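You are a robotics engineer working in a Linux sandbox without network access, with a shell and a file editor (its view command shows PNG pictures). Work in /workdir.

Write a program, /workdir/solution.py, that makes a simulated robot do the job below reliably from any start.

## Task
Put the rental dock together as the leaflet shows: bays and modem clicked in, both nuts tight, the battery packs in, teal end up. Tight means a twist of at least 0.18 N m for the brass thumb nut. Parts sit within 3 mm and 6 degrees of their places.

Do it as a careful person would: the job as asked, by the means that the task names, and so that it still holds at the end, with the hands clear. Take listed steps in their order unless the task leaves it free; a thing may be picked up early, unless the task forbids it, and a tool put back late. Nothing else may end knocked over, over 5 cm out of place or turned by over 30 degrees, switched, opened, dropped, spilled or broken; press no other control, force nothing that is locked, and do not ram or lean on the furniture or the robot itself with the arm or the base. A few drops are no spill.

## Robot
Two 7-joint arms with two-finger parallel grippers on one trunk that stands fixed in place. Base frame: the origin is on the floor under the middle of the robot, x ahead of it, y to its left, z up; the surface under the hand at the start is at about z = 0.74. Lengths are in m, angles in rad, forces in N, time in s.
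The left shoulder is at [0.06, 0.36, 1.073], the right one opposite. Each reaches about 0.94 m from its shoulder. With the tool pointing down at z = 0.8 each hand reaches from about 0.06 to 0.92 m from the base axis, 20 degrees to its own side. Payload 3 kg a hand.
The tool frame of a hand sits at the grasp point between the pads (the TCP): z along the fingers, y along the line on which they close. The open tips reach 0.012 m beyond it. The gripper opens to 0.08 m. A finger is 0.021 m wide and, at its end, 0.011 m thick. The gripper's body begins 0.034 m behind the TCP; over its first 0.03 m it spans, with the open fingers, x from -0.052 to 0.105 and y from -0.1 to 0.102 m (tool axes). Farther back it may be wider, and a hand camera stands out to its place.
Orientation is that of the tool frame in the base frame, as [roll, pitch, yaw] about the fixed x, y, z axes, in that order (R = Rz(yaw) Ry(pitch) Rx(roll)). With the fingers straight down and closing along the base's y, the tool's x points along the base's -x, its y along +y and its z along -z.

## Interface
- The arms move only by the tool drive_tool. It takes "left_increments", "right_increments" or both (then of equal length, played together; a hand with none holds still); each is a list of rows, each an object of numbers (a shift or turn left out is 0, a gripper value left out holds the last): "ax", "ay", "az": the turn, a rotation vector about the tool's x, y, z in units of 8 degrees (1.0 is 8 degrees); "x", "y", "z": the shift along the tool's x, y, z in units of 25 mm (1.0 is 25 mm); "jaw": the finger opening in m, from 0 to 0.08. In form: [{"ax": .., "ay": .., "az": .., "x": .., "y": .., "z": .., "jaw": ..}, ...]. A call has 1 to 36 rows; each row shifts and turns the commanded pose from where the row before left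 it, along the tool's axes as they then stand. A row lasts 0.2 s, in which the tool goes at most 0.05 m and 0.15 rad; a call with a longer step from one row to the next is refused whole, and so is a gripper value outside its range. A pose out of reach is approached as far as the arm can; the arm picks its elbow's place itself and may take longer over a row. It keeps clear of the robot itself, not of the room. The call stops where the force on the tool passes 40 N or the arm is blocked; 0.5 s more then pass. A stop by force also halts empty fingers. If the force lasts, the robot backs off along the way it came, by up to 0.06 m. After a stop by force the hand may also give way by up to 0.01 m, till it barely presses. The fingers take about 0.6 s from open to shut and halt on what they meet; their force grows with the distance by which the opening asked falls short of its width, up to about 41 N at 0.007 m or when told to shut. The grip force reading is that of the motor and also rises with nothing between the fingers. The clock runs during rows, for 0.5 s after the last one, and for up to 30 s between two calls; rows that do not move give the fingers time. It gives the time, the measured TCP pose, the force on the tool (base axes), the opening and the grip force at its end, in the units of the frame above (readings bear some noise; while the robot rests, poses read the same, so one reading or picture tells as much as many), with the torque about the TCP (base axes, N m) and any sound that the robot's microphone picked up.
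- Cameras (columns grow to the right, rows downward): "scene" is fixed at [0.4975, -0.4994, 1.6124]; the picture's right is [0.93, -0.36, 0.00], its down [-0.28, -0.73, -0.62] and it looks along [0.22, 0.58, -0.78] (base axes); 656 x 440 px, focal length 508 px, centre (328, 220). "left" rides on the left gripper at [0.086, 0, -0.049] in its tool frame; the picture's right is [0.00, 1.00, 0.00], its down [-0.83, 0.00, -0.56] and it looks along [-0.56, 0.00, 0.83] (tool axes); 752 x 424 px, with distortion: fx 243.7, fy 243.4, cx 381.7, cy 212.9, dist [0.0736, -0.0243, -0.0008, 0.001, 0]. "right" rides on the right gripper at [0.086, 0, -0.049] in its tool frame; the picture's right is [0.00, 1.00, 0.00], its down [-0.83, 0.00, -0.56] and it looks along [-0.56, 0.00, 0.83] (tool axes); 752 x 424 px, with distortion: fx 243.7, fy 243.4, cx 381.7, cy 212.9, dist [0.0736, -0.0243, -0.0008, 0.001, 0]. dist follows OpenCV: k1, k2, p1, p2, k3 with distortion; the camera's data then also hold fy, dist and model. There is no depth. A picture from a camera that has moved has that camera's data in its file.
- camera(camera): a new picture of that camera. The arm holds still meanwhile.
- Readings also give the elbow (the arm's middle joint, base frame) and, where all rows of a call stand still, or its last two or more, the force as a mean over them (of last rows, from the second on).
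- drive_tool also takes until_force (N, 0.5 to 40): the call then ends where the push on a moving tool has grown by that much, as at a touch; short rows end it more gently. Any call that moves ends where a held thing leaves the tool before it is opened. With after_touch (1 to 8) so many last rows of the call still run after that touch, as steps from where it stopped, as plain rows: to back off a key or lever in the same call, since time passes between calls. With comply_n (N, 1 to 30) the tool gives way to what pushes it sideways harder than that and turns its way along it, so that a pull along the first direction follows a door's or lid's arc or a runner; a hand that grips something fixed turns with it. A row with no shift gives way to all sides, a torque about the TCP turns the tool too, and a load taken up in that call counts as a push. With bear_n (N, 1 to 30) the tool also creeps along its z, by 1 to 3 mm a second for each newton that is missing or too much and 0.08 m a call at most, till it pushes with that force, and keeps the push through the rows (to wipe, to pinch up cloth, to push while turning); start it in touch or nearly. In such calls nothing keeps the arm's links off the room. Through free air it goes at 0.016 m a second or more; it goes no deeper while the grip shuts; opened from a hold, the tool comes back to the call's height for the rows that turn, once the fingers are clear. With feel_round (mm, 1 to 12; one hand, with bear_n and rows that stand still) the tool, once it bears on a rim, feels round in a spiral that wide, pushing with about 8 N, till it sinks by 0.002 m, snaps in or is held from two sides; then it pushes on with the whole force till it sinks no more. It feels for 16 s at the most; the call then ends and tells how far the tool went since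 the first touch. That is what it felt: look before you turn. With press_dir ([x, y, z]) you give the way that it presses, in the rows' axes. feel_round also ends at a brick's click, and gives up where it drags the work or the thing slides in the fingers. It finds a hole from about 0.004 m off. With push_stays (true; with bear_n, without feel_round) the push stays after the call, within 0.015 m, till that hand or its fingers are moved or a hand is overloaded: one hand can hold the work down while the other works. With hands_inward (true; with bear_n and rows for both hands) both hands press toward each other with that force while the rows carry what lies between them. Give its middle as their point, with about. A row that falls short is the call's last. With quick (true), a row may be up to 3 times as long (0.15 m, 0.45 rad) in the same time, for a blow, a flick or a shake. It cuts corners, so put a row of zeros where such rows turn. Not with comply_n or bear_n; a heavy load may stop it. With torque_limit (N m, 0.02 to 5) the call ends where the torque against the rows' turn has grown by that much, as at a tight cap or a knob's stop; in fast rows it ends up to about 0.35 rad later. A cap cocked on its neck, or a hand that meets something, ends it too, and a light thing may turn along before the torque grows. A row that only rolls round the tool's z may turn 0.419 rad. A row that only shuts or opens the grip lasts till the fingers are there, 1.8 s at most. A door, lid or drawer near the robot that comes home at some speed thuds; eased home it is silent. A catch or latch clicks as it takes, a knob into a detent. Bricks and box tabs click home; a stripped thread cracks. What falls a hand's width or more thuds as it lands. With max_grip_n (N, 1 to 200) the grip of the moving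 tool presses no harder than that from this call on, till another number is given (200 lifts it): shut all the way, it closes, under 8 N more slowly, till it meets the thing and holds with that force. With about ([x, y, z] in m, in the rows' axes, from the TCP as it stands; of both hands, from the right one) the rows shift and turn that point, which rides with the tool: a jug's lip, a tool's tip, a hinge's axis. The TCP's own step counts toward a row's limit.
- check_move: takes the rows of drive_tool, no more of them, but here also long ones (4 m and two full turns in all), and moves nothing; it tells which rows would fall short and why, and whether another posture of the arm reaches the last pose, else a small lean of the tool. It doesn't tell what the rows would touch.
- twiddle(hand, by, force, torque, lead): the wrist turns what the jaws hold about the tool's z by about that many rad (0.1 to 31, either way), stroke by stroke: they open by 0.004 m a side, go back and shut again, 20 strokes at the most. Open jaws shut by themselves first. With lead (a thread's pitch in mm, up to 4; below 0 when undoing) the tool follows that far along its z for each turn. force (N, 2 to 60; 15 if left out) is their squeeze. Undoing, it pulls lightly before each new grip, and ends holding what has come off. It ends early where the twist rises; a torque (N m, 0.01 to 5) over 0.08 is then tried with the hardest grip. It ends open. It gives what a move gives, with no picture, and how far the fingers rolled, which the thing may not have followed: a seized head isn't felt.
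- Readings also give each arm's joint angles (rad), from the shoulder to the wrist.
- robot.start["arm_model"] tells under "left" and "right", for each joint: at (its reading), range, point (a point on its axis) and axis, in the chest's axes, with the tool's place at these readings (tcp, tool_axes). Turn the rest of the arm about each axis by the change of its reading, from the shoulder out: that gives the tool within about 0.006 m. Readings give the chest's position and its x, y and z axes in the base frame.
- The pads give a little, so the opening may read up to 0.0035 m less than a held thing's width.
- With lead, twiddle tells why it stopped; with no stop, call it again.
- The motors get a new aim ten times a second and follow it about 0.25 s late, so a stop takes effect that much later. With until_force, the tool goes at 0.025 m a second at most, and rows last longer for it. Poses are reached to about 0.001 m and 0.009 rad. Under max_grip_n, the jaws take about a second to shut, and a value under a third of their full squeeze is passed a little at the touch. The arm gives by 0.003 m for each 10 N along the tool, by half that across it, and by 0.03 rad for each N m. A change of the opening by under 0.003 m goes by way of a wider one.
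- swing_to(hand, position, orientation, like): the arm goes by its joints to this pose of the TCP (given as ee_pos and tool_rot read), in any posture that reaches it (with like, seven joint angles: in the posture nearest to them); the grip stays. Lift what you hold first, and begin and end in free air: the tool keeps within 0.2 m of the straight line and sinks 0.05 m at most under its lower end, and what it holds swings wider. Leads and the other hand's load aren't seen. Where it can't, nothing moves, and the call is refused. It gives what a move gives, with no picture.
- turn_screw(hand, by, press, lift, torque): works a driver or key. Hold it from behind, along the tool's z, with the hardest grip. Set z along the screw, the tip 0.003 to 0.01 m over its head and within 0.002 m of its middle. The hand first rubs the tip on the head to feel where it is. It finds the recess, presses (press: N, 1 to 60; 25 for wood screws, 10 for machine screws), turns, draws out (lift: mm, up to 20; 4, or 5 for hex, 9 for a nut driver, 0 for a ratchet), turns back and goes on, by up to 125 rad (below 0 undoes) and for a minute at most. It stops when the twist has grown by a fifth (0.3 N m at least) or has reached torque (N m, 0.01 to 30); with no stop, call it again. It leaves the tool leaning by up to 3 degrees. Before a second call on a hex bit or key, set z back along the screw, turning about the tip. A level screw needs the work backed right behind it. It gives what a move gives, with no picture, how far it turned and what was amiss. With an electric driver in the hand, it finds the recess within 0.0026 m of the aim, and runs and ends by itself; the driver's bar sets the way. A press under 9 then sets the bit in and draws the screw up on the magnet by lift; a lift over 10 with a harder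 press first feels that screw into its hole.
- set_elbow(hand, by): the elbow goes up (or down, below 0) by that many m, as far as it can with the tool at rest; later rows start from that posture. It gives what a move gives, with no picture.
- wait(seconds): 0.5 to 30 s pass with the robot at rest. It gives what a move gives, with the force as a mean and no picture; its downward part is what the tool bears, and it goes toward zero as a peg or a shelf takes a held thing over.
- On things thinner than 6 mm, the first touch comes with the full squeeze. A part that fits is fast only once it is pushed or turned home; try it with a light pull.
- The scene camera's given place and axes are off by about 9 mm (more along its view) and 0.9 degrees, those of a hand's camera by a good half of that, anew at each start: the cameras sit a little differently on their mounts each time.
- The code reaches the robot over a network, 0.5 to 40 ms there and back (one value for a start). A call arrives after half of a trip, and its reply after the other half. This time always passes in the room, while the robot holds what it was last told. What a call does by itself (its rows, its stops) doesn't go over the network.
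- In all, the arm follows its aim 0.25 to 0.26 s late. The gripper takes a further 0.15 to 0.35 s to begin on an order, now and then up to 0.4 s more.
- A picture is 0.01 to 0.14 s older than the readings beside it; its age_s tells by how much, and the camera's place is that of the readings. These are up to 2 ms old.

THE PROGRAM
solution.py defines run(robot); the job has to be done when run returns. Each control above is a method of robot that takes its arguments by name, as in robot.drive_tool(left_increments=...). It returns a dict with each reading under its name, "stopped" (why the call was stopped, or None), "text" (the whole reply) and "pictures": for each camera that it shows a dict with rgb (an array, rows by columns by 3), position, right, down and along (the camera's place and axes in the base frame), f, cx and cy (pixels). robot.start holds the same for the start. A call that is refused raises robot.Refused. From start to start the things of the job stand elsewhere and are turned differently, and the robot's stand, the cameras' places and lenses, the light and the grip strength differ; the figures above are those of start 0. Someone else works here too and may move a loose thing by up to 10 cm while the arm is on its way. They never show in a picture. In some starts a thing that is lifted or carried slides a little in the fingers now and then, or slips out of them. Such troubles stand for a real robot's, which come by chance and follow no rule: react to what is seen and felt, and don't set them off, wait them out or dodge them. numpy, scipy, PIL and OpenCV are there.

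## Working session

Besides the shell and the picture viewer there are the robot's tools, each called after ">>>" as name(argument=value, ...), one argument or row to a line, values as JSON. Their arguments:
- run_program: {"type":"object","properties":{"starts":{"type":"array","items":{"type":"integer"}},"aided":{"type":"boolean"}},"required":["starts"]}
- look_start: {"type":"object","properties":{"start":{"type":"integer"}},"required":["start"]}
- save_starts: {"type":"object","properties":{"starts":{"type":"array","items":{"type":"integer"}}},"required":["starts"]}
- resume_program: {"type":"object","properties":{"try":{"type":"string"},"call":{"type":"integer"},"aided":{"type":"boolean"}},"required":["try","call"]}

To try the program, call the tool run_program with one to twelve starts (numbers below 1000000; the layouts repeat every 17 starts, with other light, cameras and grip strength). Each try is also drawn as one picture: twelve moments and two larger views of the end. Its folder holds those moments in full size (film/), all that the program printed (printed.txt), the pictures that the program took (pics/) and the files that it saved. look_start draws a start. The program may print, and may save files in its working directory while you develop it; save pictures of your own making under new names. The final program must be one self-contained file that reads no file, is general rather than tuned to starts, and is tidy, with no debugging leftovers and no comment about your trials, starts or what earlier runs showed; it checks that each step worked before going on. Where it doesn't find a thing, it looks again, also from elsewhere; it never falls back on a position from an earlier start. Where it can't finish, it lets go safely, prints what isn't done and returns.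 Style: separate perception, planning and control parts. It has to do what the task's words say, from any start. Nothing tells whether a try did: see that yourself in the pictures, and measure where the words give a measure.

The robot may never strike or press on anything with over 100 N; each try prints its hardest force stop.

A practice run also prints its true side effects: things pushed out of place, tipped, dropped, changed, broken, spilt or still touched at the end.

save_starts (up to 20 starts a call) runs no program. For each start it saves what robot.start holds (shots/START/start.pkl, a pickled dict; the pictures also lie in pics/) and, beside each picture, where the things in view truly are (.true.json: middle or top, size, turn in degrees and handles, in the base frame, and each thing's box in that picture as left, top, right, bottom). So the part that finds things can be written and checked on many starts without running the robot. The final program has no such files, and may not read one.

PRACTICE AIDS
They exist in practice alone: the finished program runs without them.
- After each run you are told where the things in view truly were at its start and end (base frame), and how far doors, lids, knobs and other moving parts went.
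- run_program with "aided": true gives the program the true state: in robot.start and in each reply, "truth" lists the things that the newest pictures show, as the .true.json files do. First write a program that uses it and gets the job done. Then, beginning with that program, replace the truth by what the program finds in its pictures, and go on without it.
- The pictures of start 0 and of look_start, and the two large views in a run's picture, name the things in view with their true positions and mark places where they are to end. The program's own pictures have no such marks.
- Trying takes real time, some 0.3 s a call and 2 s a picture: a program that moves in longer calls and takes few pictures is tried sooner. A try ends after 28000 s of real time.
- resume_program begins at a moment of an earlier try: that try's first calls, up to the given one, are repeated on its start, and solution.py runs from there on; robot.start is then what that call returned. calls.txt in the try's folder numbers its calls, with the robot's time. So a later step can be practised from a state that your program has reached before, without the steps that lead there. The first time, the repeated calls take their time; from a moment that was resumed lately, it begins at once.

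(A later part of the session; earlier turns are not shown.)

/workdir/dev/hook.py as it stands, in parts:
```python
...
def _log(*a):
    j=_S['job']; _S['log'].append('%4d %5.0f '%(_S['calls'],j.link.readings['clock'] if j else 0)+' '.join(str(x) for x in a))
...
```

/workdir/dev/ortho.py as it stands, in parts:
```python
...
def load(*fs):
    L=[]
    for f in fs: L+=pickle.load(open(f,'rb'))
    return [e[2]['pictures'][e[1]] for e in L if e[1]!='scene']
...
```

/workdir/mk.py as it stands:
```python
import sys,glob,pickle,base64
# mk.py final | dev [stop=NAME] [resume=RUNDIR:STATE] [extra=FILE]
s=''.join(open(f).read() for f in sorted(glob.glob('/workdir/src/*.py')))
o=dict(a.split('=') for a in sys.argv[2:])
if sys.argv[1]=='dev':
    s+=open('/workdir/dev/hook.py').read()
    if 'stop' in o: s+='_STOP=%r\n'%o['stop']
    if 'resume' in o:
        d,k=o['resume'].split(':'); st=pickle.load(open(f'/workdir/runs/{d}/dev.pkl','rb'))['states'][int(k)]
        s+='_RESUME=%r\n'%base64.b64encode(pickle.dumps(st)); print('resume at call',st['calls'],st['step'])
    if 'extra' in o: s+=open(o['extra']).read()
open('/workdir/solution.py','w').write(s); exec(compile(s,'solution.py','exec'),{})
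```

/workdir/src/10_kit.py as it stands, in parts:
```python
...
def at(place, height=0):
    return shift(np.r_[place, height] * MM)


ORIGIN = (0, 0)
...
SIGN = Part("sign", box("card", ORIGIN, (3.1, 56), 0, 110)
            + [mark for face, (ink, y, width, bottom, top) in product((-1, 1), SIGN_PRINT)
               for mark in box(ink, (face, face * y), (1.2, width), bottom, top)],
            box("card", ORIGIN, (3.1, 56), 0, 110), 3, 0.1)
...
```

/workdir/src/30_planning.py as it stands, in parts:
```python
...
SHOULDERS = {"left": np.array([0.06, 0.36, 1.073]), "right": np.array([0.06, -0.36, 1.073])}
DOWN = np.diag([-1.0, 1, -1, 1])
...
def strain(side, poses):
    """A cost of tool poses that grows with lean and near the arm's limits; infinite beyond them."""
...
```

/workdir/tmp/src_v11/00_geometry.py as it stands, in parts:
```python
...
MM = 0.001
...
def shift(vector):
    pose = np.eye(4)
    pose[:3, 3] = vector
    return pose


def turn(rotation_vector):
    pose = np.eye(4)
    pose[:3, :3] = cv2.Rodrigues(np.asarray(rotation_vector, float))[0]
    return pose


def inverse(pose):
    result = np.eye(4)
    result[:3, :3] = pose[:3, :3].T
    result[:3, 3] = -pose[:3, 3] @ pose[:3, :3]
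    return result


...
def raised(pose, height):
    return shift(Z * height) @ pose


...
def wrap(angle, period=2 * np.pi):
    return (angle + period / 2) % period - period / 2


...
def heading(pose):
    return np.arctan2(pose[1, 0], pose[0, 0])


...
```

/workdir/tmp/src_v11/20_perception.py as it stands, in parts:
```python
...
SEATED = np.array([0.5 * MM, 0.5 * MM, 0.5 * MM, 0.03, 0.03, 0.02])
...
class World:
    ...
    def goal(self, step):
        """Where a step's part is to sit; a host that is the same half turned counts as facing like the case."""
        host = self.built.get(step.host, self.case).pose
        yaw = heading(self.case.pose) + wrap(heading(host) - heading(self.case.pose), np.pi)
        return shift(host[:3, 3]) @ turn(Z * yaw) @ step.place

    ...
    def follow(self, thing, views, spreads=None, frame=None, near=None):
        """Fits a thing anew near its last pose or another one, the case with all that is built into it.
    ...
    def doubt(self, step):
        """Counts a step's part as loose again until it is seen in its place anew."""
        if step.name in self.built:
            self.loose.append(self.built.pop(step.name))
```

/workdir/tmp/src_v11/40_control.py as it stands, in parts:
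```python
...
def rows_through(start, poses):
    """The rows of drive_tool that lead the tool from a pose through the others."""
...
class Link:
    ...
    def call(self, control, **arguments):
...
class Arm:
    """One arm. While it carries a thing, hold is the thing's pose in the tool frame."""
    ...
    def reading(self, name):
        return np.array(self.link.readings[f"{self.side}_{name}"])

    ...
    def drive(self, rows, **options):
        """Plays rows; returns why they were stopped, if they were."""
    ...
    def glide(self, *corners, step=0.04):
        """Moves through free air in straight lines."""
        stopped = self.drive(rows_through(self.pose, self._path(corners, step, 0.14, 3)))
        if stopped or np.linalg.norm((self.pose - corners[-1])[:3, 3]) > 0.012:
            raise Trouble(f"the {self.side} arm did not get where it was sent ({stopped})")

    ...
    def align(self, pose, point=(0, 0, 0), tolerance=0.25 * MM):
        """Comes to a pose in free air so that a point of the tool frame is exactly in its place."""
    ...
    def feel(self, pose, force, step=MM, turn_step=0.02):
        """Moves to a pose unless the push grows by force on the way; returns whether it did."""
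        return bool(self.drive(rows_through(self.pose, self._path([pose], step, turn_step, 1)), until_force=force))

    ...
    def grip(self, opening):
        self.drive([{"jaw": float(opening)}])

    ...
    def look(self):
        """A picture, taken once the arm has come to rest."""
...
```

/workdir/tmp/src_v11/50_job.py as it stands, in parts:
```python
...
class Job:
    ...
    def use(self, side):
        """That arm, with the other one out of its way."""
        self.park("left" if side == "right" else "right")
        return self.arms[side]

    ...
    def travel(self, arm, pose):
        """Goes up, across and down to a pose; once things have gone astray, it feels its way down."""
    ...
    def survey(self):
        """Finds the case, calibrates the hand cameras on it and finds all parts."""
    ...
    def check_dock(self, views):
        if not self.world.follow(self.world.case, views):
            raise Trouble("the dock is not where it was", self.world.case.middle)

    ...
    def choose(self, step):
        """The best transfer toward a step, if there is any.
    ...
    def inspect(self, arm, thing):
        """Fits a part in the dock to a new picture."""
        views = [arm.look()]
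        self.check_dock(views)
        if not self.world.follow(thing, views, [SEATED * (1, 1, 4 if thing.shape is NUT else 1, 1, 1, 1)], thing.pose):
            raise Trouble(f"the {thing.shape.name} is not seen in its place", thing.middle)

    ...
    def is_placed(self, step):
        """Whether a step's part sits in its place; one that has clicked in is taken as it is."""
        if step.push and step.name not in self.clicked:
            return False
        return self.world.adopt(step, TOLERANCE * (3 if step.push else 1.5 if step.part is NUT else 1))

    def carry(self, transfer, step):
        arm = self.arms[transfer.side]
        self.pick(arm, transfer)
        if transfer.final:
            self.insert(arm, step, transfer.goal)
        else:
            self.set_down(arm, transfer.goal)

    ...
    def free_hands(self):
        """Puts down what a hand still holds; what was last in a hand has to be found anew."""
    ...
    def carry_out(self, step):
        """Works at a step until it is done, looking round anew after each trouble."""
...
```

```bash
cd /workdir && for r in runs/028* runs/029* runs/030* runs/032* runs/033*; do python - "$r" <<'E'
import sys,pickle,numpy as np,re
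r=sys.argv[1]
try: d=pickle.load(open(r+'/dev.pkl','rb'))
except Exception as e: print(r,'-'); sys.exit()
L=open(r+'/dev.txt').read().split('\n')
out=[]
for i,l in enumerate(L):
    if 'torqu=0.12' in l:
        out.append(re.sub(r'\s+',' ',l)[10:130]); out+= [re.sub(r'\s+',' ',x)[8:] for x in L[i+1:i+5] if 'inspect' in x or 'sign' in x]
last=None
for v in d['views'].values():
    t={x['name'].split()[-1]:x for x in v['truth']}
    if 'sign' in t and 'cover' in t: last=t
if last:
    c,s=last['cover'],last['sign']; a=np.radians(c['yaw']+90); dd=(np.array(s['centre'])-c['centre'])*1e3
    print(r,'sign rel cover x %.1f y %.1f z %.1f tilt'%(dd[0]*np.cos(a)+dd[1]*np.sin(a),-dd[0]*np.sin(a)+dd[1]*np.cos(a),dd[2]),s['tilt'],'yaw',s['yaw']-c['yaw'])
for o in out[-3:]: print('     ',o)
E
done 2>&1 | head -90
```

```text
runs/028_start51 sign rel cover x 48.0 y -0.2 z 48.0 tilt 0 yaw 1.0
       follow#84 sign held ok 0.83/117 d (0.5 0.0 -0.0) (-0.1 0.3 -0.2) err(-0.8 0.4 0.6) y0 tilt0.2/0
       inspect (0.3 0.6 -0.0) tilt 0.2
       == sign state 16 real 1356
runs/028_start53 sign rel cover x 46.0 y 0.8 z 48.0 tilt 3 yaw 1.0
      6 follow#101 sign held ok 0.98/117 d (-1.9 -0.2 -0.2) (0.1 -2.1 -0.7) err(0.2 -0.5 -0.3) y0 tilt2.1/2
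      6 inspect (-1.7 -0.5 -0.2) tilt 2.1
      6 == sign state 19 real 1605
runs/029_start54 sign rel cover x -5.0 y -260.0 z 32.0 tilt 0 yaw 0.0
runs/029_start55 sign rel cover x 44.1 y -370.9 z 34.0 tilt 0 yaw 12.0
runs/029_start56 sign rel cover x 49.0 y 0.0 z 48.0 tilt 2 yaw 181.0
       follow#113 sign held ok 0.97/115 d (1.4 0.2 -0.0) (-0.0 1.3 -0.5) err(0.2 1.1 0.4) y0 tilt1.3/1
       inspect (1.1 0.6 -0.0) tilt 1.3
       == sign state 22 real 1525
runs/029_start57 sign rel cover x 45.0 y 0.6 z 48.0 tilt 4 yaw 180.0
      2 follow#144 sign held ok 0.98/114 d (-2.2 -1.2 -0.2) (0.2 -2.2 0.3) err(-0.2 -0.5 -0.2) y0 tilt2.6/2
      2 inspect (-0.5 0.3 -0.2) tilt 2.6
      2 == sign state 28 real 2185
runs/029_start58 sign rel cover x 52.0 y 0.0 z 48.0 tilt 4 yaw 0.0
runs/029_start59 sign rel cover x 51.0 y -1.1 z 48.0 tilt 4 yaw 0.0
       follow#116 sign held ok 0.99/111 d (1.5 -0.2 0.0) (0.3 1.6 0.1) err(-0.2 0.6 -0.1) y0 tilt1.6/2
       inspect (1.7 -0.5 0.0) tilt 1.6
       == sign state 23 real 1460
runs/029_start60 sign rel cover x 44.0 y 0.8 z 48.0 tilt 4 yaw 0.0
      2 follow#135 sign held ok 0.99/159 d (-1.7 0.6 0.7) (-0.1 -1.7 -0.4) err(2.0 -0.2 0.5) y1 tilt1.7/2
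      2 inspect (-2.1 0.5 0.7) tilt 1.7
      2 == sign state 30 real 2547
runs/029_start61 sign rel cover x 51.0 y 0.0 z 48.0 tilt 4 yaw 0.0
      9 follow#147 sign held ok 1.00/177 d (1.6 0.2 -0.2) (-0.1 1.9 -0.7) err(-1.4 -0.2 -0.3) y-0 tilt2.1/2
      9 inspect (1.6 -0.6 -0.2) tilt 2.1
      9 == sign state 30 real 2005
runs/030_start62 sign rel cover x 49.0 y 0.0 z 48.0 tilt 1 yaw 181.0
      4 follow#142 sign held ok 1.00/178 d (0.8 0.3 -0.6) (0.0 1.1 -0.3) err(0.8 0.7 -0.2) y0 tilt1.4/1
      4 inspect (0.0 -0.3 -0.6) tilt 1.4
      4 == sign state 27 real 2391
runs/030_start63 sign rel cover x -78.8 y 262.7 z 32.0 tilt 0 yaw -161.0
runs/030_start64 sign rel cover x 47.0 y 1.0 z 48.0 tilt 2 yaw 1.0
      0 follow#103 sign held ok 0.99/113 d (-1.8 -0.3 -0.2) (0.0 -2.1 -0.0) err(0.3 -0.6 -0.4) y0 tilt2.0/2
      0 inspect (-2.1 0.0 -0.3) tilt 2.0
      0 == sign state 30 real 1618
runs/030_start65 sign rel cover x 50.0 y 1.1 z 48.0 tilt 2 yaw 181.0
      0 follow#140 sign held ok 0.96/57 d (1.8 0.1 -0.1) (-0.1 1.3 -0.7) err(0.4 0.1 -0.4) y-0 tilt1.7/2
      0 inspect (0.9 0.4 -0.1) tilt 1.7
      0 == sign state 29 real 2313
runs/030_start66 sign rel cover x 47.0 y -0.6 z 48.0 tilt 1 yaw 1.0
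      1 follow#112 sign held ok 1.00/113 d (-1.0 0.2 -0.1) (0.1 -1.1 -0.2) err(-0.3 0.4 -0.0) y-0 tilt1.3/1
      1 inspect (-0.9 0.2 -0.1) tilt 1.3
      1 == sign state 23 real 1900
runs/030_start67 sign rel cover x 48.0 y -0.7 z 48.0 tilt 0 yaw 181.0
      8 follow#126 sign held ok 0.98/112 d (0.0 -0.1 -0.1) (0.1 -0.1 0.0) err(1.1 -0.4 0.3) y0 tilt0.1/0
      8 inspect (0.5 0.6 -0.1) tilt 0.1
      8 == sign state 33 real 1970
runs/032_start68 sign rel cover x 44.0 y 0.0 z 48.0 tilt 4 yaw 0.0
      2 follow#140 sign held ok 0.98/174 d (-3.2 0.3 -0.7) (-0.1 3.2 -0.3) err(-1.0 0.5 -0.0) y2 tilt3.3/3
      2 inspect (-1.3 -0.1 -0.7) tilt 3.3
      2 == sign state 29 real 3061
runs/032_start69 sign rel cover x 50.0 y 0.1 z 48.0 tilt 3 yaw 0.0
      6 follow#174 sign held ok 0.99/111 d (2.2 0.6 0.2) (-0.0 2.2 -0.8) err(0.5 -1.4 0.1) y1 tilt2.1/3
      6 inspect (2.2 -0.1 0.2) tilt 2.1
      6 == sign state 34 real 4128
runs/032_start74 sign rel cover x 48.0 y 0.3 z 48.0 tilt 0 yaw 1.0
       follow#102 sign held ok 1.00/173 d (-0.1 -0.1 -0.2) (0.3 -0.0 -0.1) err(-0.1 -0.1 -0.1) y0 tilt0.1/0
       inspect (0.9 0.4 -0.2) tilt 0.1
       == sign state 21 real 2339
runs/033_start70 sign rel cover x 49.0 y -0.9 z 48.0 tilt 1 yaw 0.0
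       follow#101 sign held ok 0.99/176 d (0.9 -0.1 -0.2) (0.0 0.9 0.5) err(0.5 -0.7 -0.3) y1 tilt1.0/1
       inspect (1.8 -0.2 -0.2) tilt 1.0
       == sign state 21 real 1209
runs/033_start72 sign rel cover x 49.0 y 0.1 z 48.0 tilt 1 yaw 0.0
      1 follow#170 sign held ok 0.99/155 d (0.5 -0.4 0.6) (-0.0 -0.6 0.2) err(0.0 -1.0 0.2) y1 tilt0.8/1
      1 inspect (1.1 1.0 0.6) tilt 0.8
      1 == sign state 35 real 3108
runs/033_start75 sign rel cover x 51.0 y 0.8 z 48.0 tilt 4 yaw 180.0
       follow#100 sign held ok 1.00/177 d (2.6 0.1 -0.7) (0.1 3.0 -1.4) err(-0.3 -0.2 -0.0) y0 tilt3.0/3
       inspect (2.2 0.1 -0.7) tilt 3.0
       == sign state 19 real 1169
runs/033_start76 sign rel cover x 51.0 y -0.9 z 48.0 tilt 3 yaw 0.0
       follow#101 sign held ok 1.00/118 d (1.9 -0.1 0.1) (0.1 1.8 -0.7) err(0.2 -0.3 -0.0) y0 tilt1.9/2
       inspect (2.2 -0.8 0.1) tilt 1.9
       == sign state 20 real 1196
```

```bash
cd /workdir && cat > dev/sg.py <<'E'
import sys,pickle,numpy as np,re,os
for r in sys.argv[1:]:
    try: d=pickle.load(open(r+'/dev.pkl','rb'))
    except Exception as e: continue
    src=open(r+'/solution.py').read(); seq=[]; V=d['views'].values() if isinstance(d.get('views'),dict) else []
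    for v in V:
        t={x['name'].split()[-1]:x for x in v.get('truth',[])}
        if 'sign' in t and 'cover' in t:
            c,s=t['cover'],t['sign']; a=np.radians(c['yaw']+90); dd=(np.array(s['centre'])-c['centre'])*1e3
            x,y=dd[0]*np.cos(a)+dd[1]*np.sin(a),-dd[0]*np.sin(a)+dd[1]*np.cos(a)
            if abs(x-48)<8 and abs(dd[2]-48)<3: seq.append('%.0f/%s/%.0f'%(x-48.1,s['tilt'],(s['yaw']-c['yaw']+90)%180-90))
    pl=[l for l in open(r+'/dev.txt') if 'plan' in l and 'sign' in l]
    if seq: print(r[5:],'W' if 'def wedge' in src else '-',re.findall(r'w\d+ o\d+ lean \S+',pl[-1]) if pl else '',' '.join(seq[::max(1,len(seq)//7)]),'|',seq[-1])
E
python dev/sg.py runs/01[5-9]* runs/02* runs/03*; grep -n -A3 -B12 'torqu' runs/033_start75/dev.txt | grep -A8 -B8 '0.12' | cut -c1-220 | tail -30
```

```text
023_start1 -  -0/1/-1 -0/1/-1 -0/1/-1 -0/1/-1 -0/1/-1 -0/1/-1 -1/1/-1 -1/1/-1 -1/1/-1 -0/1/-1 | -0/1/-1
023_start10 -  -3/4/0 -3/4/0 -3/4/0 -3/4/0 -3/4/0 -3/4/0 -4/4/0 -4/4/0 -4/4/0 -4/4/0 | -4/4/0
023_start7 -  -3/4/0 -3/4/0 -3/4/0 -3/4/0 -3/4/0 -3/4/0 -4/4/0 -4/4/0 -4/4/0 -4/4/0 | -4/4/0
026_start34 W  -1/2/1 -1/2/1 -1/2/1 -2/2/1 -2/2/1 -2/2/1 -2/2/0 -2/2/0 -2/2/0 -2/2/0 | -2/2/0
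026_start38 W  0/1/1 0/1/1 0/1/1 0/1/1 0/1/1 0/1/1 0/1/1 0/1/1 0/1/1 0/1/1 | 0/1/1
026_start39 W  2/2/0 2/2/0 2/2/0 2/2/0 2/2/0 2/2/0 2/2/0 2/2/0 2/2/0 2/3/0 | 2/3/0
026_start40 W  -0/0/1 -0/0/1 -0/0/1 -0/0/1 -0/0/1 -0/0/1 -0/0/1 -0/0/1 | -0/0/1
026_start45 W  2/2/1 2/2/1 2/2/1 -1/0/0 -1/0/0 -1/0/0 -1/0/0 -1/0/0 | -1/0/0
026_start46 W  1/1/1 1/1/1 1/1/1 2/3/0 2/3/0 2/3/0 3/3/0 3/3/0 3/3/0 3/3/0 | 3/3/0
026_start47 W  -0/0/1 -0/0/1 -0/0/1 -0/0/1 -0/0/1 -0/0/1 -0/0/1 -0/0/1 -0/0/1 -0/0/1 | -0/0/1
026_start48 W  -2/2/1 -2/2/1 -2/2/1 -2/2/0 -2/2/0 -2/2/1 -2/3/0 -2/3/0 -2/3/0 -2/3/0 | -2/3/0
028_start51 W ['w56 o64 lean 0.0/0.0'] -0/0/1 -0/0/1 -0/0/1 -0/0/1 -0/0/1 -0/0/1 -0/0/1 -0/0/1 | -0/0/1
028_start53 W ['w56 o64 lean 0.0/0.0'] 3/3/1 -2/2/1 -2/2/1 -2/2/1 -2/2/1 -2/2/1 -2/3/1 -2/3/1 -2/3/1 | -2/3/1
029_start56 W ['w56 o64 lean 0.0/0.0'] -3/4/0 -3/4/0 -2/2/0 1/1/1 1/1/1 1/1/1 1/1/1 1/1/1 1/1/1 | 1/2/1
029_start57 W ['w56 o64 lean 0.0/0.0'] 4/4/0 -1/2/1 -3/3/0 -3/3/0 -3/4/0 -3/4/0 -3/4/0 -3/4/0 | -3/4/0
029_start58 W ['w56 o64 lean 0.0/0.0'] 3/3/0 3/3/0 3/3/0 3/4/0 3/4/0 3/4/0 4/4/0 4/4/0 | 4/4/0
029_start59 W ['w56 o64 lean 0.0/0.0'] 2/2/0 4/4/0 4/4/0 3/4/0 3/4/0 3/4/0 3/4/0 3/4/0 | 3/4/0
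029_start60 W ['w56 o64 lean 0.8/0.9'] -2/2/1 -2/2/1 -2/3/0 -2/3/0 -2/3/0 -2/3/0 -3/3/0 -4/4/0 | -4/4/0
029_start61 W ['w56 o64 lean 0.0/0.0'] 3/2/1 3/3/0 3/3/0 2/4/0 3/4/0 3/4/0 3/4/0 3/4/0 | 3/4/0
030_start62 W ['w56 o64 lean 0.1/0.0'] 3/4/0 3/4/0 -0/1/1 -0/1/1 1/1/1 1/1/1 -0/1/1 1/1/1 | 1/1/1
030_start64 W ['w56 o64 lean 0.0/0.0'] -1/2/1 -1/2/1 -1/2/1 -1/2/1 -1/2/1 -1/2/1 -1/2/1 -1/2/1 -1/2/1 -1/2/1 | -1/2/1
030_start65 W ['w56 o64 lean 0.8/0.8'] 1/2/1 2/2/1 2/2/1 2/2/1 2/2/1 2/2/1 2/2/1 2/2/1 | 2/2/1
030_start66 W ['w56 o64 lean 0.0/0.0'] -1/1/1 -1/1/1 -1/1/1 -1/1/1 -1/1/1 -1/1/1 -1/1/1 -1/1/1 -1/1/1 -1/1/1 | -1/1/1
030_start67 W ['w56 o64 lean 0.1/0.0'] 3/4/0 3/4/0 3/4/0 3/3/0 -0/0/1 -0/0/1 -0/0/1 -0/0/1 -0/0/1 | -0/0/1
032_start68 W ['w56 o64 lean 0.8/0.8'] -3/3/0 -3/4/0 -3/4/0 -3/4/0 -4/4/0 -4/4/0 -4/4/0 -4/4/0 | -4/4/0
032_start69 W ['w56 o64 lean 0.0/0.0'] 1/2/1 2/3/0 2/3/0 2/3/0 2/3/0 2/3/0 2/3/0 2/3/0 | 2/3/0
032_start74 W ['w56 o64 lean 0.8/0.8'] -0/0/1 -0/0/1 -0/0/1 -0/0/1 -0/0/1 -0/0/1 -0/0/1 -0/0/1 | -0/0/1
033_start70 W ['w56 o64 lean 0.8/0.8'] 1/1/0 1/1/0 1/1/0 1/1/0 1/1/0 1/1/0 1/1/0 1/1/0 | 1/1/0
033_start72 W ['w56 o64 lean 0.8/0.8'] 1/1/0 1/1/0 1/1/0 1/1/0 1/1/0 1/1/0 1/1/0 1/1/0 | 1/1/0
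033_start75 W ['w56 o64 lean 0.0/0.0'] 3/4/0 -3/4/0 2/3/0 2/3/0 2/3/0 3/3/0 3/3/0 3/3/0 3/4/0 | 3/4/0
033_start76 W ['w56 o64 lean 0.0/0.0'] 2/3/0 2/2/0 2/2/0 3/3/0 3/3/0 3/3/0 3/3/0 3/3/0 | 3/3/0
180- 446   635    follow#83 sign  ok 0.99/118 d (0.6 0.2 -0.2) (-0.2 -0.2 -0.7) err(0.5 -0.4 -0.2) y-0 tilt4.2/4
181- 449   640    follow#84 sign  ok 0.95/230 d (-0.0 0.0 -0.2) (0.0 -0.1 -0.1) err(0.5 -0.3 -0.4) y-0 tilt4.3/4
182- 451   642    drive r until=4 (0.7063 0.0593 0.9079) F (-0.1 0.5 0.1) T0.01 w 0.0635 
183- 453   647    took 0.0552 43.9
184- 456   650    follow#85 sign held ok 0.87/144 d (-0.1 -0.5 0.4) (0.0 -0.1 0.0) err(0.6 -0.4 0.0) y-0 tilt4.5/4
185- 460   658    follow#86 sign held ok 0.94/201 d (-0.3 -0.7 0.3) (0.0 0.1 0.0) err(-0.7 -0.4 -0.2) y-0 tilt0.1/1
186- 460   658    follow#87 case  ok 0.90/644 d (1.2 0.0 -0.0) (-0.0 -0.0 -0.0) err(-0.7 -0.4 0.4) y0 tilt0.0/0
187- 466   662    follow#88 sign held ok 0.93/203 d (-0.1 -0.0 -0.4) (0.0 0.0 0.0) err(-0.9 -0.8 -0.2) y-0 tilt0.1/1
188- 466   662    follow#89 case  ok 0.91/627 d (0.4 -0.0 -0.0) (0.0 0.0 0.0) err(-0.2 -0.4 0.4) y0 tilt0.0/0
189- 469   664    drive r until=4 (0.6990 0.0605 0.9082) F (0.6 0.2 -0.2) T-0.01 w 0.0552 row 28: touch
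190: 470   671    drive r torqu=0.12 (0.6988 0.0605 0.9082) F (-0.4 -0.5 0.2) T-0.06 w 0.0552 row 11: the torque grew by the amount asked
191- 475   679    follow#90 case  ok 0.83/703 d (0.1 0.2 -0.0) (0.0 0.0 0.2) err(-0.1 -0.2 0.4) y1 tilt0.0/0
192- 475   679    follow#91 sign held ok 1.00/160 d (-2.8 0.2 -0.6) (-0.1 -2.6 -0.8) err(-0.2 -0.4 0.0) y0 tilt2.8/4
193- 475   679    inspect (-3.5 0.1 -0.6) tilt 2.8
194- 475   679 == sign state 18 real 1101
195- 476   679 plan right sign direct from (0.696 0.061 0.855) t3 w56 o64 lean 0.0/0.0 yaw 3.1/3.1 cost 0.00 1s
196- 481   684    follow#92 sign  ok 0.96/180 d (-0.1 0.1 -1.1) (0.0 -1.0 -0.2) err(-0.3 -0.4 -1.1) y0 tilt3.7/4
197- 485   689    follow#93 sign  ok 0.98/359 d (-0.1 0.0 0.3) (0.0 0.2 -0.1) err(-0.4 -0.3 -0.8) y0 tilt3.5/4
198- 487   690    drive r until=4 (0.6928 0.0603 0.9057) F (0.2 0.6 -0.5) T0.02 w 0.064 
199- 489   695    took 0.055 44.0
200- 492   698    follow#94 sign held ok 0.92/198 d (0.2 -0.3 0.8) (0.0 -0.1 -0.0) err(-1.1 -0.9 -0.7) y0 tilt3.6/4
201- 496   701    follow#95 sign held ok 0.92/199 d (0.1 0.0 0.1) (0.0 -0.0 -0.0) err(-0.6 -0.4 0.3) y1 tilt0.0/0
202- 496   701    follow#96 case  ok 0.88/637 d (-0.2 -0.1 -0.0) (0.0 0.0 0.0) err(-0.3 -0.3 0.4) y1 tilt0.0/0
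203- 500   704    follow#97 sign held ok 0.92/201 d (-0.2 -0.0 0.0) (0.0 0.0 -0.0) err(-1.2 -0.4 0.5) y1 tilt0.0/0
204- 500   704    follow#98 case  ok 0.89/627 d (0.0 -0.0 -0.0) (-0.0 -0.0 -0.0) err(-0.3 -0.3 0.4) y1 tilt0.0/0
205- 502   706    drive r until=4 (0.6998 0.0608 0.9059) F (-0.5 0.1 -0.4) T0.00 w 0.055 row 28: touch
206: 503   712    drive r torqu=0.12 (0.6994 0.0610 0.9059) F (-0.5 -0.3 0.5) T-0.08 w 0.055 row 13: the torque grew by the amount asked
207- 508   720    follow#99 case  ok 0.86/664 d (0.4 0.2 -0.0) (0.0 0.0 0.0) err(0.1 -0.0 0.4) y1 tilt0.0/0
208- 508   720    follow#100 sign held ok 1.00/177 d (2.6 0.1 -0.7) (0.1 3.0 -1.4) err(-0.3 -0.2 -0.0) y0 tilt3.0/3
209- 508   720    inspect (2.2 0.1 -0.7) tilt 3.0
```

```bash
cd /workdir && cat > dev/signx.py <<'E'

STEPS=[s for s in STEPS if s.name in ('cover','sign')]
Arm.wedge=lambda a:None
def _work(j):
    j.survey(); w=j.world
    for step in STEPS:
        if step.part is SIGN:
            global TOLERANCE
            TOLERANCE=6*MM
        j.carry_out(step); j.done.append(step.name)
    step=STEPS[-1]; sign=w.built['sign']
    def tops(): return [w.goal(step)@at(ORIGIN,107)@turn(Z*yaw)@DOWN for yaw in (np.pi/2,-np.pi/2)]
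    side,k=min(product(SHOULDERS,(0,1)),key=lambda c:strain(c[0],tops()[c[1]]))
    arm=j.use(side); arm.grip(0.03); j.travel(arm,raised(tops()[k],0.04)); j.check_dock([arm.look()])
    for gap,off in [(1.5,0),(1.5,6),(1.5,0),(1.5,-6),(1.5,0),(1.5,1),(1.5,2),(1.5,3),(1.5,4),(1.5,-1),(1.5,-2),(1.5,-3),(1.5,-4),(3,0),(3,6),(3,0),(-3.3,0),(-3.3,-5),(-3.3,0),(0.5,5),(0.5,0)]:
        pose=shift(w.case.pose[:3,0]*off*MM)@tops()[k]
        arm.align(raised(pose,0.025)); t=arm.feel(pose,3,2.5*MM); arm.align(pose)
        arm.grip(max((3.3+gap)*MM,0)); j.link.call('wait',seconds=1.0); o=arm.opening
        arm.grip(0.03); arm.glide(raised(tops()[k],0.04),step=0.015); j.link.call('wait',seconds=8)
        _log('TRIAL',gap,off,'touch',t,'opening',o)
        try: j.inspect(arm,sign)
        except Trouble: pass
    for n in range(3):
        j.link.call('wait',seconds=30); _log('LATER'); j.inspect(arm,sign)
Job.work=_work
E
python mk.py dev extra=dev/signx.py
```

```text
(no output)
```

>>> run_program(
  starts=[17],
  aided=true,
)

```text
start 17: the program ran to its end; ended at 753 s after 459 calls; force stops 0; side effects: none; picture: runs/034_start17/film.png
truly, at the start (base frame, m): dock cover middle [0.82, 0.06, 0.771], turned -90.0 degrees; rent sign middle [0.815, -0.2, 0.803], turned -90.0 degrees; slim battery pack middle [0.625, -0.12, 0.808], turned -90.0 degrees; slim battery pack middle [0.625, -0.175, 0.808], turned -90.0 degrees; slim battery pack middle [0.625, -0.23, 0.808], turned -90.0 degrees; charging bay middle [0.607, 0.225, 0.773], turned -66.0 degrees; charging bay middle [0.794, 0.343, 0.773], turned -175.0 degrees; charging bay middle [0.594, 0.43, 0.773], turned 150.0 degrees; modem plug middle [0.556, -0.028, 0.763], turned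 30.0 degrees; brass thumb nut middle [0.88, 0.21, 0.756], turned -152.0 degrees; brass thumb nut middle [0.752, 0.389, 0.756], turned 79.0 degrees; rental dock case middle [0.65, 0.06, 0.783], turned -90.0 degrees; rental dock board middle [0.735, 0.06, 0.758], turned -90.0 degrees
truly, at the end (base frame, m): dock cover middle [0.649, 0.06, 0.807], turned -90.0 degrees; rent sign middle [0.7, 0.061, 0.855], turned -90.0 degrees; slim battery pack middle [0.625, -0.12, 0.808], turned -90.0 degrees; slim battery pack middle [0.625, -0.175, 0.808], turned -90.0 degrees; slim battery pack middle [0.625, -0.23, 0.808], turned -90.0 degrees; charging bay middle [0.607, 0.225, 0.773], turned -66.0 degrees; charging bay middle [0.794, 0.343, 0.773], turned -175.0 degrees; modem plug middle [0.556, -0.028, 0.763], turned 30.0 degrees; brass thumb nut middle [0.88, 0.21, 0.756], turned -152.0 degrees; brass thumb nut middle [0.752, 0.389, 0.756], turned 79.0 degrees
Stopped: the sign is not seen in its place
The dock is put together.
```

```bash
cd /workdir && grep -E 'TRIAL|sign|inspect|LATER' runs/034_start17/dev.txt | cut -c12-150 | grep -v '==' | tail -75
```

```text
   inspect (0.4 -0.1 -0.3) tilt 0.2
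plan right sign direct from (0.815 -0.200 0.804) t0 w56 o64 lean 0.0/0.0 yaw 0.0/0.0 cost 0.00 9s
   follow#11 sign  ok 0.83/98 d (-0.7 -0.1 -0.0) (0.0 -0.0 0.0) err(-1.1 0.0 0.7) y0 tilt0.1/0
   follow#12 sign  ok 0.79/218 d (0.0 0.1 -0.0) (0.0 -0.0 0.1) err(-1.1 0.1 0.7) y0 tilt0.1/0
   follow#13 sign held ok 0.81/135 d (0.3 0.1 -0.7) (0.0 -0.0 0.0) err(-0.7 0.1 -0.0) y-0 tilt0.3/0
   follow#14 sign held ok 0.94/127 d (0.2 -0.3 0.1) (0.0 -0.0 -0.0) err(-0.3 0.1 0.4) y0 tilt0.2/0
   follow#16 sign held ok 0.89/151 d (-0.1 0.3 -0.0) (0.0 0.0 -0.0) err(-0.8 -0.4 0.7) y0 tilt0.3/0
   follow#19 sign held ok 1.00/115 d (3.8 0.0 0.0) (0.0 3.7 0.2) err(0.1 0.4 0.1) y0 tilt3.8/4
   inspect (3.8 0.2 0.0) tilt 3.8
TRIAL 1.5 0 touch False opening 0.0039
   follow#22 sign held ok 0.94/112 d (-5.6 0.2 0.0) (0.2 -5.5 -0.2) err(-0.4 0.6 0.1) y0 tilt1.7/2
   inspect (-1.8 0.5 0.1) tilt 1.7
TRIAL 1.5 6 touch False opening 0.0058
   follow#24 sign held ok 0.66/134 d (3.6 1.3 -0.5) (-1.4 3.9 0.0) err(-1.7 2.1 -0.4) y0 tilt2.5/4
   inspect (1.8 1.8 -0.5) tilt 2.5
TRIAL 1.5 0 touch False opening 0.0054
   follow#26 sign held ok 0.88/106 d (-2.9 0.6 0.0) (-0.6 -2.9 -0.3) err(-0.5 2.8 -0.4) y-0 tilt1.8/1
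   inspect (-1.1 2.4 -0.4) tilt 1.8
TRIAL 1.5 -6 touch False opening 0.0047
   follow#28 sign held ok 0.91/128 d (-2.6 -2.0 -0.3) (1.5 -3.3 0.0) err(-0.5 0.8 -0.7) y-0 tilt4.0/4
   inspect (-3.7 0.4 -0.8) tilt 4.0
TRIAL 1.5 0 touch False opening 0.0057
   follow#30 sign held ok 0.99/88 d (4.9 0.7 0.1) (-0.6 4.6 0.8) err(-0.3 1.0 -0.6) y1 tilt1.0/1
   inspect (1.3 1.1 -0.7) tilt 1.0
TRIAL 1.5 1 touch False opening 0.0054
   follow#32 sign held ok 0.88/128 d (-5.0 -1.3 0.3) (1.1 -4.8 -0.5) err(-0.4 0.1 -0.3) y0 tilt4.2/4
   inspect (-3.8 -0.3 -0.4) tilt 4.2
TRIAL 1.5 2 touch False opening 0.0048
   follow#34 sign held ok 0.99/88 d (4.9 0.5 0.1) (-0.5 4.9 0.2) err(-0.3 0.3 -0.2) y1 tilt0.7/1
   inspect (1.1 0.2 -0.3) tilt 0.7
TRIAL 1.5 3 touch False opening 0.0054
   follow#36 sign held ok 0.96/138 d (-0.2 0.4 -0.0) (-0.4 0.2 -0.6) err(-0.8 0.6 -0.3) y-0 tilt1.0/1
   inspect (1.0 0.6 -0.3) tilt 1.0
TRIAL 1.5 4 touch False opening 0.0045
   follow#38 sign held ok 0.97/138 d (-0.0 0.7 -0.0) (-0.7 0.1 -0.1) err(-0.6 1.7 -0.3) y-0 tilt1.5/1
   inspect (1.0 1.3 -0.3) tilt 1.5
TRIAL 1.5 -1 touch False opening 0.0053
   follow#40 sign held ok 0.87/126 d (-4.2 -0.9 -0.1) (1.2 -4.7 0.2) err(-1.0 0.6 -0.3) y0 tilt3.8/4
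   inspect (-3.2 0.5 -0.4) tilt 3.8
TRIAL 1.5 -2 touch False opening 0.0045
   follow#42 sign held ok 0.88/129 d (-0.4 -0.4 0.0) (0.2 -0.5 0.1) err(-0.3 0.3 -0.3) y0 tilt4.9/4
   inspect (-3.6 0.0 -0.3) tilt 4.9
TRIAL 1.5 -3 touch False opening 0.0052
   follow#44 sign held ok 0.85/136 d (-0.1 -0.1 -0.2) (-0.1 -0.1 0.2) err(-0.3 0.0 -0.6) y0 tilt8.2/4
   inspect (-3.7 -0.0 -0.6) tilt 8.2
TRIAL 1.5 -4 touch False opening 0.0045
   follow#46 sign held ok 0.81/43 d (0.6 0.5 -3.1) (-0.5 0.5 0.0) err(0.3 0.6 -3.6) y0 tilt20.9/4
   inspect (-3.1 0.4 -3.7) tilt 20.9
TRIAL 3 0 touch False opening 0.007
   follow#48 sign held LOST 0.81/43 d (0.0 0.0 0.0) (0.0 0.0 0.0) err(0.1 0.9 -3.6) y0 tilt20.9/4
TROUBLE in inspect the sign is not seen in its place
TRIAL 3 6 touch False opening 0.0061
   follow#50 sign held LOST 0.12/43 d (0.0 0.0 0.0) (0.0 -0.0 0.0) err(-6.9 0.6 -3.6) y0 tilt20.9/4
TROUBLE in inspect the sign is not seen in its place
TRIAL 3 0 touch False opening 0.0061
   follow#52 sign held LOST 0.50/42 d (0.0 0.0 0.0) (-0.0 -0.0 -0.0) err(-3.0 0.5 -3.6) y0 tilt20.9/1
TROUBLE in inspect the sign is not seen in its place
TRIAL -3.3 0 touch False opening 0.0021
   follow#54 sign held LOST 0.64/42 d (0.0 0.0 0.0) (-0.0 0.0 -0.0) err(-3.8 -0.1 -3.6) y0 tilt20.9/0
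TROUBLE in inspect the sign is not seen in its place
TRIAL -3.3 -5 touch False opening 0.0025
   follow#56 sign held LOST 0.52/42 d (0.0 0.0 0.0) (-0.0 0.0 0.0) err(-1.5 0.0 -3.6) y0 tilt20.9/2
TROUBLE in inspect the sign is not seen in its place
TRIAL -3.3 0 touch False opening 0.0024
   follow#58 sign held LOST 0.12/42 d (0.0 0.0 0.0) (0.0 0.0 0.0) err(-6.3 -0.2 -3.6) y0 tilt20.9/4
TROUBLE in inspect the sign is not seen in its place
TRIAL 0.5 5 touch False opening 0.0046
   follow#60 sign held LOST 0.12/42 d (0.0 0.0 0.0) (-0.0 0.0 0.0) err(-6.3 -0.2 -3.6) y0 tilt20.9/4
TROUBLE in inspect the sign is not seen in its place
TRIAL 0.5 0 touch False opening 0.0033
   follow#62 sign held LOST 0.19/43 d (0.0 0.0 0.0) (0.0 0.0 0.0) err(-6.2 -0.3 -3.6) y0 tilt20.9/4
TROUBLE in inspect the sign is not seen in its place
LATER
   follow#64 sign held LOST 0.14/43 d (0.0 0.0 0.0) (0.0 0.0 0.0) err(-6.2 -0.4 -3.6) y0 tilt20.9/4
TROUBLE in inspect the sign is not seen in its place
```

```bash
cd /workdir && cat > dev/signx.py <<'E'

STEPS=[s for s in STEPS if s.name in ('cover','sign')]
_V=dict(v=None)
def _spin(a,angles,**k):
    axis=shift(a.load.middle if a.load else a.pose[:3,3])
    return a.drive(rows_through(a.pose,[axis@turn(Z*x)@inverse(axis)@a.pose for x in angles]),**k)
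def _wedge(a):
    v=_V['v']
    if not v: return
    y0=heading(a.pose)
    if v.get('press'): a.drive([{}]*3,bear_n=v['press'],press_dir=(-a.pose[2,:3]).tolist())
    _spin(a,np.linspace(0.002,0.06,30),torque_limit=v['T']); _log('  TW turned %.2f'%np.degrees(wrap(heading(a.pose)-y0)),a.twist,a.reading('wrist_force'))
    if v.get('back'):
        for _ in range(6):
            if abs(a.twist)<0.025: break
            _spin(a,[-0.002]); _log('  TW back %.2f'%np.degrees(wrap(heading(a.pose)-y0)),a.twist,a.reading('wrist_force'))
    if v.get('wide'): a.grip(0.066); a.width=0.065; a.load=None
Arm.wedge=_wedge
def _work(j):
    global TOLERANCE
    j.survey(); w=j.world
    for step in STEPS:
        if step.part is SIGN: TOLERANCE=6*MM; _V['v']=dict(T=0.04)
        j.carry_out(step); j.done.append(step.name)
    step=STEPS[-1]; sign=w.built['sign']
    def tops(): return [w.goal(step)@at(ORIGIN,107)@turn(Z*yaw)@DOWN for yaw in (np.pi/2,-np.pi/2)]
    side,k=min(product(SHOULDERS,(0,1)),key=lambda c:strain(c[0],tops()[c[1]]))
    arm=j.use(side); arm.grip(0.03); j.travel(arm,raised(tops()[k],0.04)); j.check_dock([arm.look()])
    for gap,T,sg in [(3,0.04,1),(3,0.04,-1),(3,0.1,1),(3,0.1,-1),(1.5,0.06,1),(1.5,0.06,-1),(3,0.2,1),(3,0.2,-1)]:
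        pose=tops()[k]
        arm.feel(pose,3,2.5*MM); arm.align(pose); arm.grip((3.1+gap)*MM); o=arm.opening; y0=heading(arm.pose)
        st=_spin(arm,sg*np.arange(1,37)*0.008,torque_limit=T); _log('  TW turned %.2f'%np.degrees(wrap(heading(arm.pose)-y0)),arm.twist,arm.reading('wrist_force'),bool(st))
        _spin(arm,-sg*np.arange(1,11)*0.003)
        arm.grip(0.03); arm.glide(raised(tops()[k],0.04),step=0.015); j.link.call('wait',seconds=20)
        _log('TRIAL',gap,T,sg,'opening',o); sign.pose=w.goal(step)
        w.follow(sign,[arm.look()],[SEATED*(1,1e-3,1e-3,1e-3,1,1)],sign.pose)
    for v in [dict(T=0.12,back=1),dict(T=0.12,back=1,press=2),dict(T=0.12,wide=1),dict(T=0.04,wide=1),dict(T=0.25,back=1,wide=1),dict(T=0.12,back=1,wide=1),dict(T=0.12,back=1,press=2,wide=1)]:
        _V['v']=v; w.doubt(step); _log('TRIAL',v)
        try: j.carry(j.choose(step),step)
        except Trouble: j.free_hands()
        j.is_placed(step)
Job.work=_work
E
python mk.py dev extra=dev/signx.py
```

```text
(no output)
```

>>> run_program(
  starts=[17],
  aided=true,
)

```text
start 17: the program ran to its end; ended at 961 s after 550 calls; force stops 0; side effects: none; picture: runs/035_start17/film.png
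truly, at the start (base frame, m): dock cover middle [0.82, 0.06, 0.771], turned -90.0 degrees; rent sign middle [0.815, -0.2, 0.803], turned -90.0 degrees; slim battery pack middle [0.625, -0.12, 0.808], turned -90.0 degrees; slim battery pack middle [0.625, -0.175, 0.808], turned -90.0 degrees; slim battery pack middle [0.625, -0.23, 0.808], turned -90.0 degrees; charging bay middle [0.607, 0.225, 0.773], turned -66.0 degrees; charging bay middle [0.794, 0.343, 0.773], turned -175.0 degrees; charging bay middle [0.594, 0.43, 0.773], turned 150.0 degrees; modem plug middle [0.556, -0.028, 0.763], turned 30.0 degrees; brass thumb nut middle [0.88, 0.21, 0.756], turned -152.0 degrees; brass thumb nut middle [0.752, 0.389, 0.756], turned 79.0 degrees; rental dock case middle [0.65, 0.06, 0.783], turned -90.0 degrees; rental dock board middle [0.735, 0.06, 0.758], turned -90.0 degrees
truly, at the end (base frame, m): dock cover middle [0.65, 0.06, 0.807], turned -89.0 degrees; rent sign middle [0.701, 0.06, 0.855], turned -89.0 degrees; slim battery pack middle [0.625, -0.12, 0.808], turned -90.0 degrees; slim battery pack middle [0.625, -0.175, 0.808], turned -90.0 degrees; slim battery pack middle [0.625, -0.23, 0.808], turned -90.0 degrees; charging bay middle [0.607, 0.225, 0.773], turned -66.0 degrees; charging bay middle [0.794, 0.343, 0.773], turned -175.0 degrees; charging bay middle [0.594, 0.43, 0.773], turned 150.0 degrees; modem plug middle [0.556, -0.028, 0.763], turned 31.0 degrees; brass thumb nut middle [0.88, 0.21, 0.756], turned -151.0 degrees; brass thumb nut middle [0.752, 0.389, 0.756], turned 80.0 degrees
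The dock is put together.
```

```bash
cd /workdir && grep -E 'TRIAL|TW|inspect|LATER|Error|File' -A0 -B1 runs/035_start17/dev.txt | grep -v -e '^--' -e drive | cut -c12-150 | tail -75; grep -A1 'TRIAL [0-9]' runs/035_start17/dev.txt | grep -v '^--' | cut -c12-150
```

```text
   follow#10 cover held ok 0.75/383 d (-0.4 0.2 -0.4) (-0.2 -0.3 -0.1) err(-1.1 0.2 -0.1) y0 tilt0.2/0
   inspect (0.2 -0.1 -0.4) tilt 0.2
  TW turned 0.86 -0.02 [-1.1  0.2 -0.8]
   follow#19 sign held ok 0.98/117 d (-3.0 -0.3 -0.1) (-0.1 -3.2 -0.4) err(-0.4 -0.4 -0.3) y-0 tilt3.4/4
   inspect (-3.0 0.2 -0.1) tilt 3.4
  TW turned 11.00 0.0 [0.2 0.2 0. ] True
TRIAL 3 0.04 1 opening 0.0058
  TW turned -11.17 0.02 [0.4 0.8 0.6] True
TRIAL 3 0.04 -1 opening 0.0061
  TW turned 13.52 -0.02 [0.4 0.6 0.1] True
TRIAL 3 0.1 1 opening 0.0058
  TW turned -14.95 0.1 [0.8 0.4 0.3] True
TRIAL 3 0.1 -1 opening 0.006
  TW turned 6.88 -0.05 [ 0.4 -0.3  0.4] True
TRIAL 1.5 0.06 1 opening 0.004
  TW turned -6.19 -0.02 [-0.5 -0.3 -0.1] True
TRIAL 1.5 0.06 -1 opening 0.0052
  TW turned 9.51 0.02 [-0.4 -0.5 -0.6] True
TRIAL 3 0.2 1 opening 0.0066
  TW turned -16.21 0.13 [-0.8  0.1 -0.2] False
TRIAL 3 0.2 -1 opening 0.0058
   follow#28 sign held ok 0.96/105 d (-1.1 0.0 -0.0) (0.0 -1.2 -2.0) err(-0.5 0.3 -0.1) y-0 tilt1.2/1
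TRIAL {'T': 0.12, 'back': 1}
  TW turned 0.46 -0.05 [0.5 0.3 0.9]
  TW back 0.46 -0.05 [-0.5  0.1 -0.5]
  TW back 0.46 -0.04 [ 0.2 -1.1 -0.1]
  TW back 0.46 -0.06 [-0.3 -0.1 -0.2]
  TW back 0.46 -0.06 [ 0.1 -0.4 -0.2]
  TW back -0.06 0.02 [-0.1  0.5  0. ]
   follow#37 sign held ok 0.97/113 d (2.5 0.1 0.2) (0.0 2.7 0.3) err(0.7 0.3 0.0) y-0 tilt2.2/3
   inspect (3.7 -0.6 0.1) tilt 2.2
TRIAL {'T': 0.12, 'back': 1, 'press': 2}
  TW turned 1.49 -0.06 [ 0.  -0.3  0.8]
  TW back 1.49 -0.05 [ 0.   1.  -0.2]
  TW back 1.49 -0.05 [1.4 0.  0.3]
  TW back 1.49 -0.05 [ 0.2 -1.  -0.2]
  TW back 1.49 -0.01 [0.  0.2 0.1]
   follow#46 sign held ok 0.98/110 d (1.4 0.3 0.1) (0.1 1.3 -0.8) err(-0.2 -0.7 -0.0) y0 tilt1.1/1
   inspect (1.3 -0.5 0.1) tilt 1.1
TRIAL {'T': 0.12, 'wide': 1}
  TW turned 2.01 -0.17 [0.5 0.1 0.7]
   follow#55 sign held ok 0.98/113 d (0.1 0.2 0.0) (-0.2 -0.0 -0.4) err(0.1 0.2 -0.1) y1 tilt0.2/0
   inspect (0.2 0.3 0.0) tilt 0.2
TRIAL {'T': 0.04, 'wide': 1}
  TW turned 1.89 -0.1 [-0.5 -0.7 -0.5]
   follow#64 sign held ok 1.00/178 d (0.7 -0.3 -0.3) (0.0 0.9 -0.6) err(-1.3 0.8 -0.4) y-0 tilt1.0/1
   inspect (0.1 0.3 -0.3) tilt 1.0
TRIAL {'T': 0.25, 'back': 1, 'wide': 1}
  TW turned 2.29 -0.23 [0.7 0.2 0.2]
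  TW back 2.29 -0.26 [ 0.9  0.6 -1.3]
  TW back 2.29 -0.29 [ 1.2 -1.  -0.2]
  TW back 2.23 -0.11 [ 0.5  0.6 -0.4]
  TW back 2.23 -0.08 [-0.2  0.8  0.3]
  TW back 1.72 0.05 [-0.4 -0.3  0.5]
  TW back 1.72 0.01 [-0.6 -0.1  0.1]
   follow#73 sign held ok 0.99/111 d (-0.9 0.3 -0.1) (0.0 -1.2 -0.5) err(-0.1 -0.1 -0.2) y1 tilt1.2/1
   inspect (-1.1 0.4 -0.1) tilt 1.2
TRIAL {'T': 0.12, 'back': 1, 'wide': 1}
  TW turned 1.83 -0.05 [0.1 0.4 0. ]
  TW back 1.83 -0.09 [ 0.3 -1.   0. ]
  TW back 1.83 -0.09 [0.7 0.6 0.1]
  TW back 1.83 -0.06 [-1.3  0.3  0.4]
  TW back 1.83 -0.06 [-1.  -0.3  0.9]
  TW back 1.32 0.0 [-0.1 -0.9 -0.2]
   follow#82 sign held ok 0.99/113 d (2.0 -0.0 0.1) (0.2 1.9 -0.3) err(0.0 0.1 -0.0) y0 tilt1.8/2
   inspect (2.1 0.4 0.1) tilt 1.8
TRIAL {'T': 0.12, 'back': 1, 'press': 2, 'wide': 1}
  TW turned 1.95 -0.08 [ 0.6  0.3 -0.1]
  TW back 1.95 -0.05 [ 0.3 -0.2  0.2]
  TW back 1.95 -0.07 [-0.7  0.6  0.1]
  TW back 1.95 -0.05 [ 0.1 -0.5 -0.3]
  TW back 1.95 -0.06 [-0.4 -0.6 -0.6]
  TW back 1.49 -0.01 [-0.6 -0.5 -0.3]
   follow#91 sign held ok 0.99/177 d (2.9 0.3 -0.4) (-0.1 3.2 -1.1) err(-1.2 0.7 -0.5) y0 tilt3.2/3
   inspect (2.4 0.1 -0.4) tilt 3.2
TRIAL 3 0.04 1 opening 0.0058
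   follow#21 sign held ok 0.94/107 d (-0.7 -0.0 -0.0) (-0.0 -0.9 0.9) err(-0.1 0.3 -0.1) y-0 tilt0.9/1
TRIAL 3 0.04 -1 opening 0.0061
   follow#22 sign held ok 0.99/135 d (0.0 0.0 -0.0) (0.0 -0.2 -1.9) err(-0.4 0.3 -0.1) y1 tilt0.2/0
TRIAL 3 0.1 1 opening 0.0058
   follow#23 sign held ok 0.96/112 d (-1.0 -0.0 -0.0) (-0.0 -1.0 0.9) err(-0.4 0.3 -0.1) y0 tilt1.0/1
TRIAL 3 0.1 -1 opening 0.006
   follow#24 sign held ok 0.98/135 d (-0.5 -0.0 -0.0) (-0.0 -0.1 -2.4) err(-0.9 0.3 -0.1) y0 tilt0.1/0
TRIAL 1.5 0.06 1 opening 0.004
   follow#25 sign held ok 0.94/107 d (-0.3 -0.0 -0.0) (-0.0 -0.1 0.1) err(-0.7 0.3 -0.1) y-0 tilt0.1/0
TRIAL 1.5 0.06 -1 opening 0.0052
   follow#26 sign held ok 0.95/113 d (-2.0 0.0 -0.0) (-0.0 -2.2 -1.5) err(-0.4 0.3 -0.2) y0 tilt2.2/2
TRIAL 3 0.2 1 opening 0.0066
   follow#27 sign held ok 0.95/112 d (-0.8 -0.0 -0.0) (-0.0 -1.0 0.9) err(-0.2 -0.7 -0.1) y0 tilt1.0/1
TRIAL 3 0.2 -1 opening 0.0058
   follow#28 sign held ok 0.96/105 d (-1.1 0.0 -0.0) (0.0 -1.2 -2.0) err(-0.5 0.3 -0.1) y-0 tilt1.2/1
```

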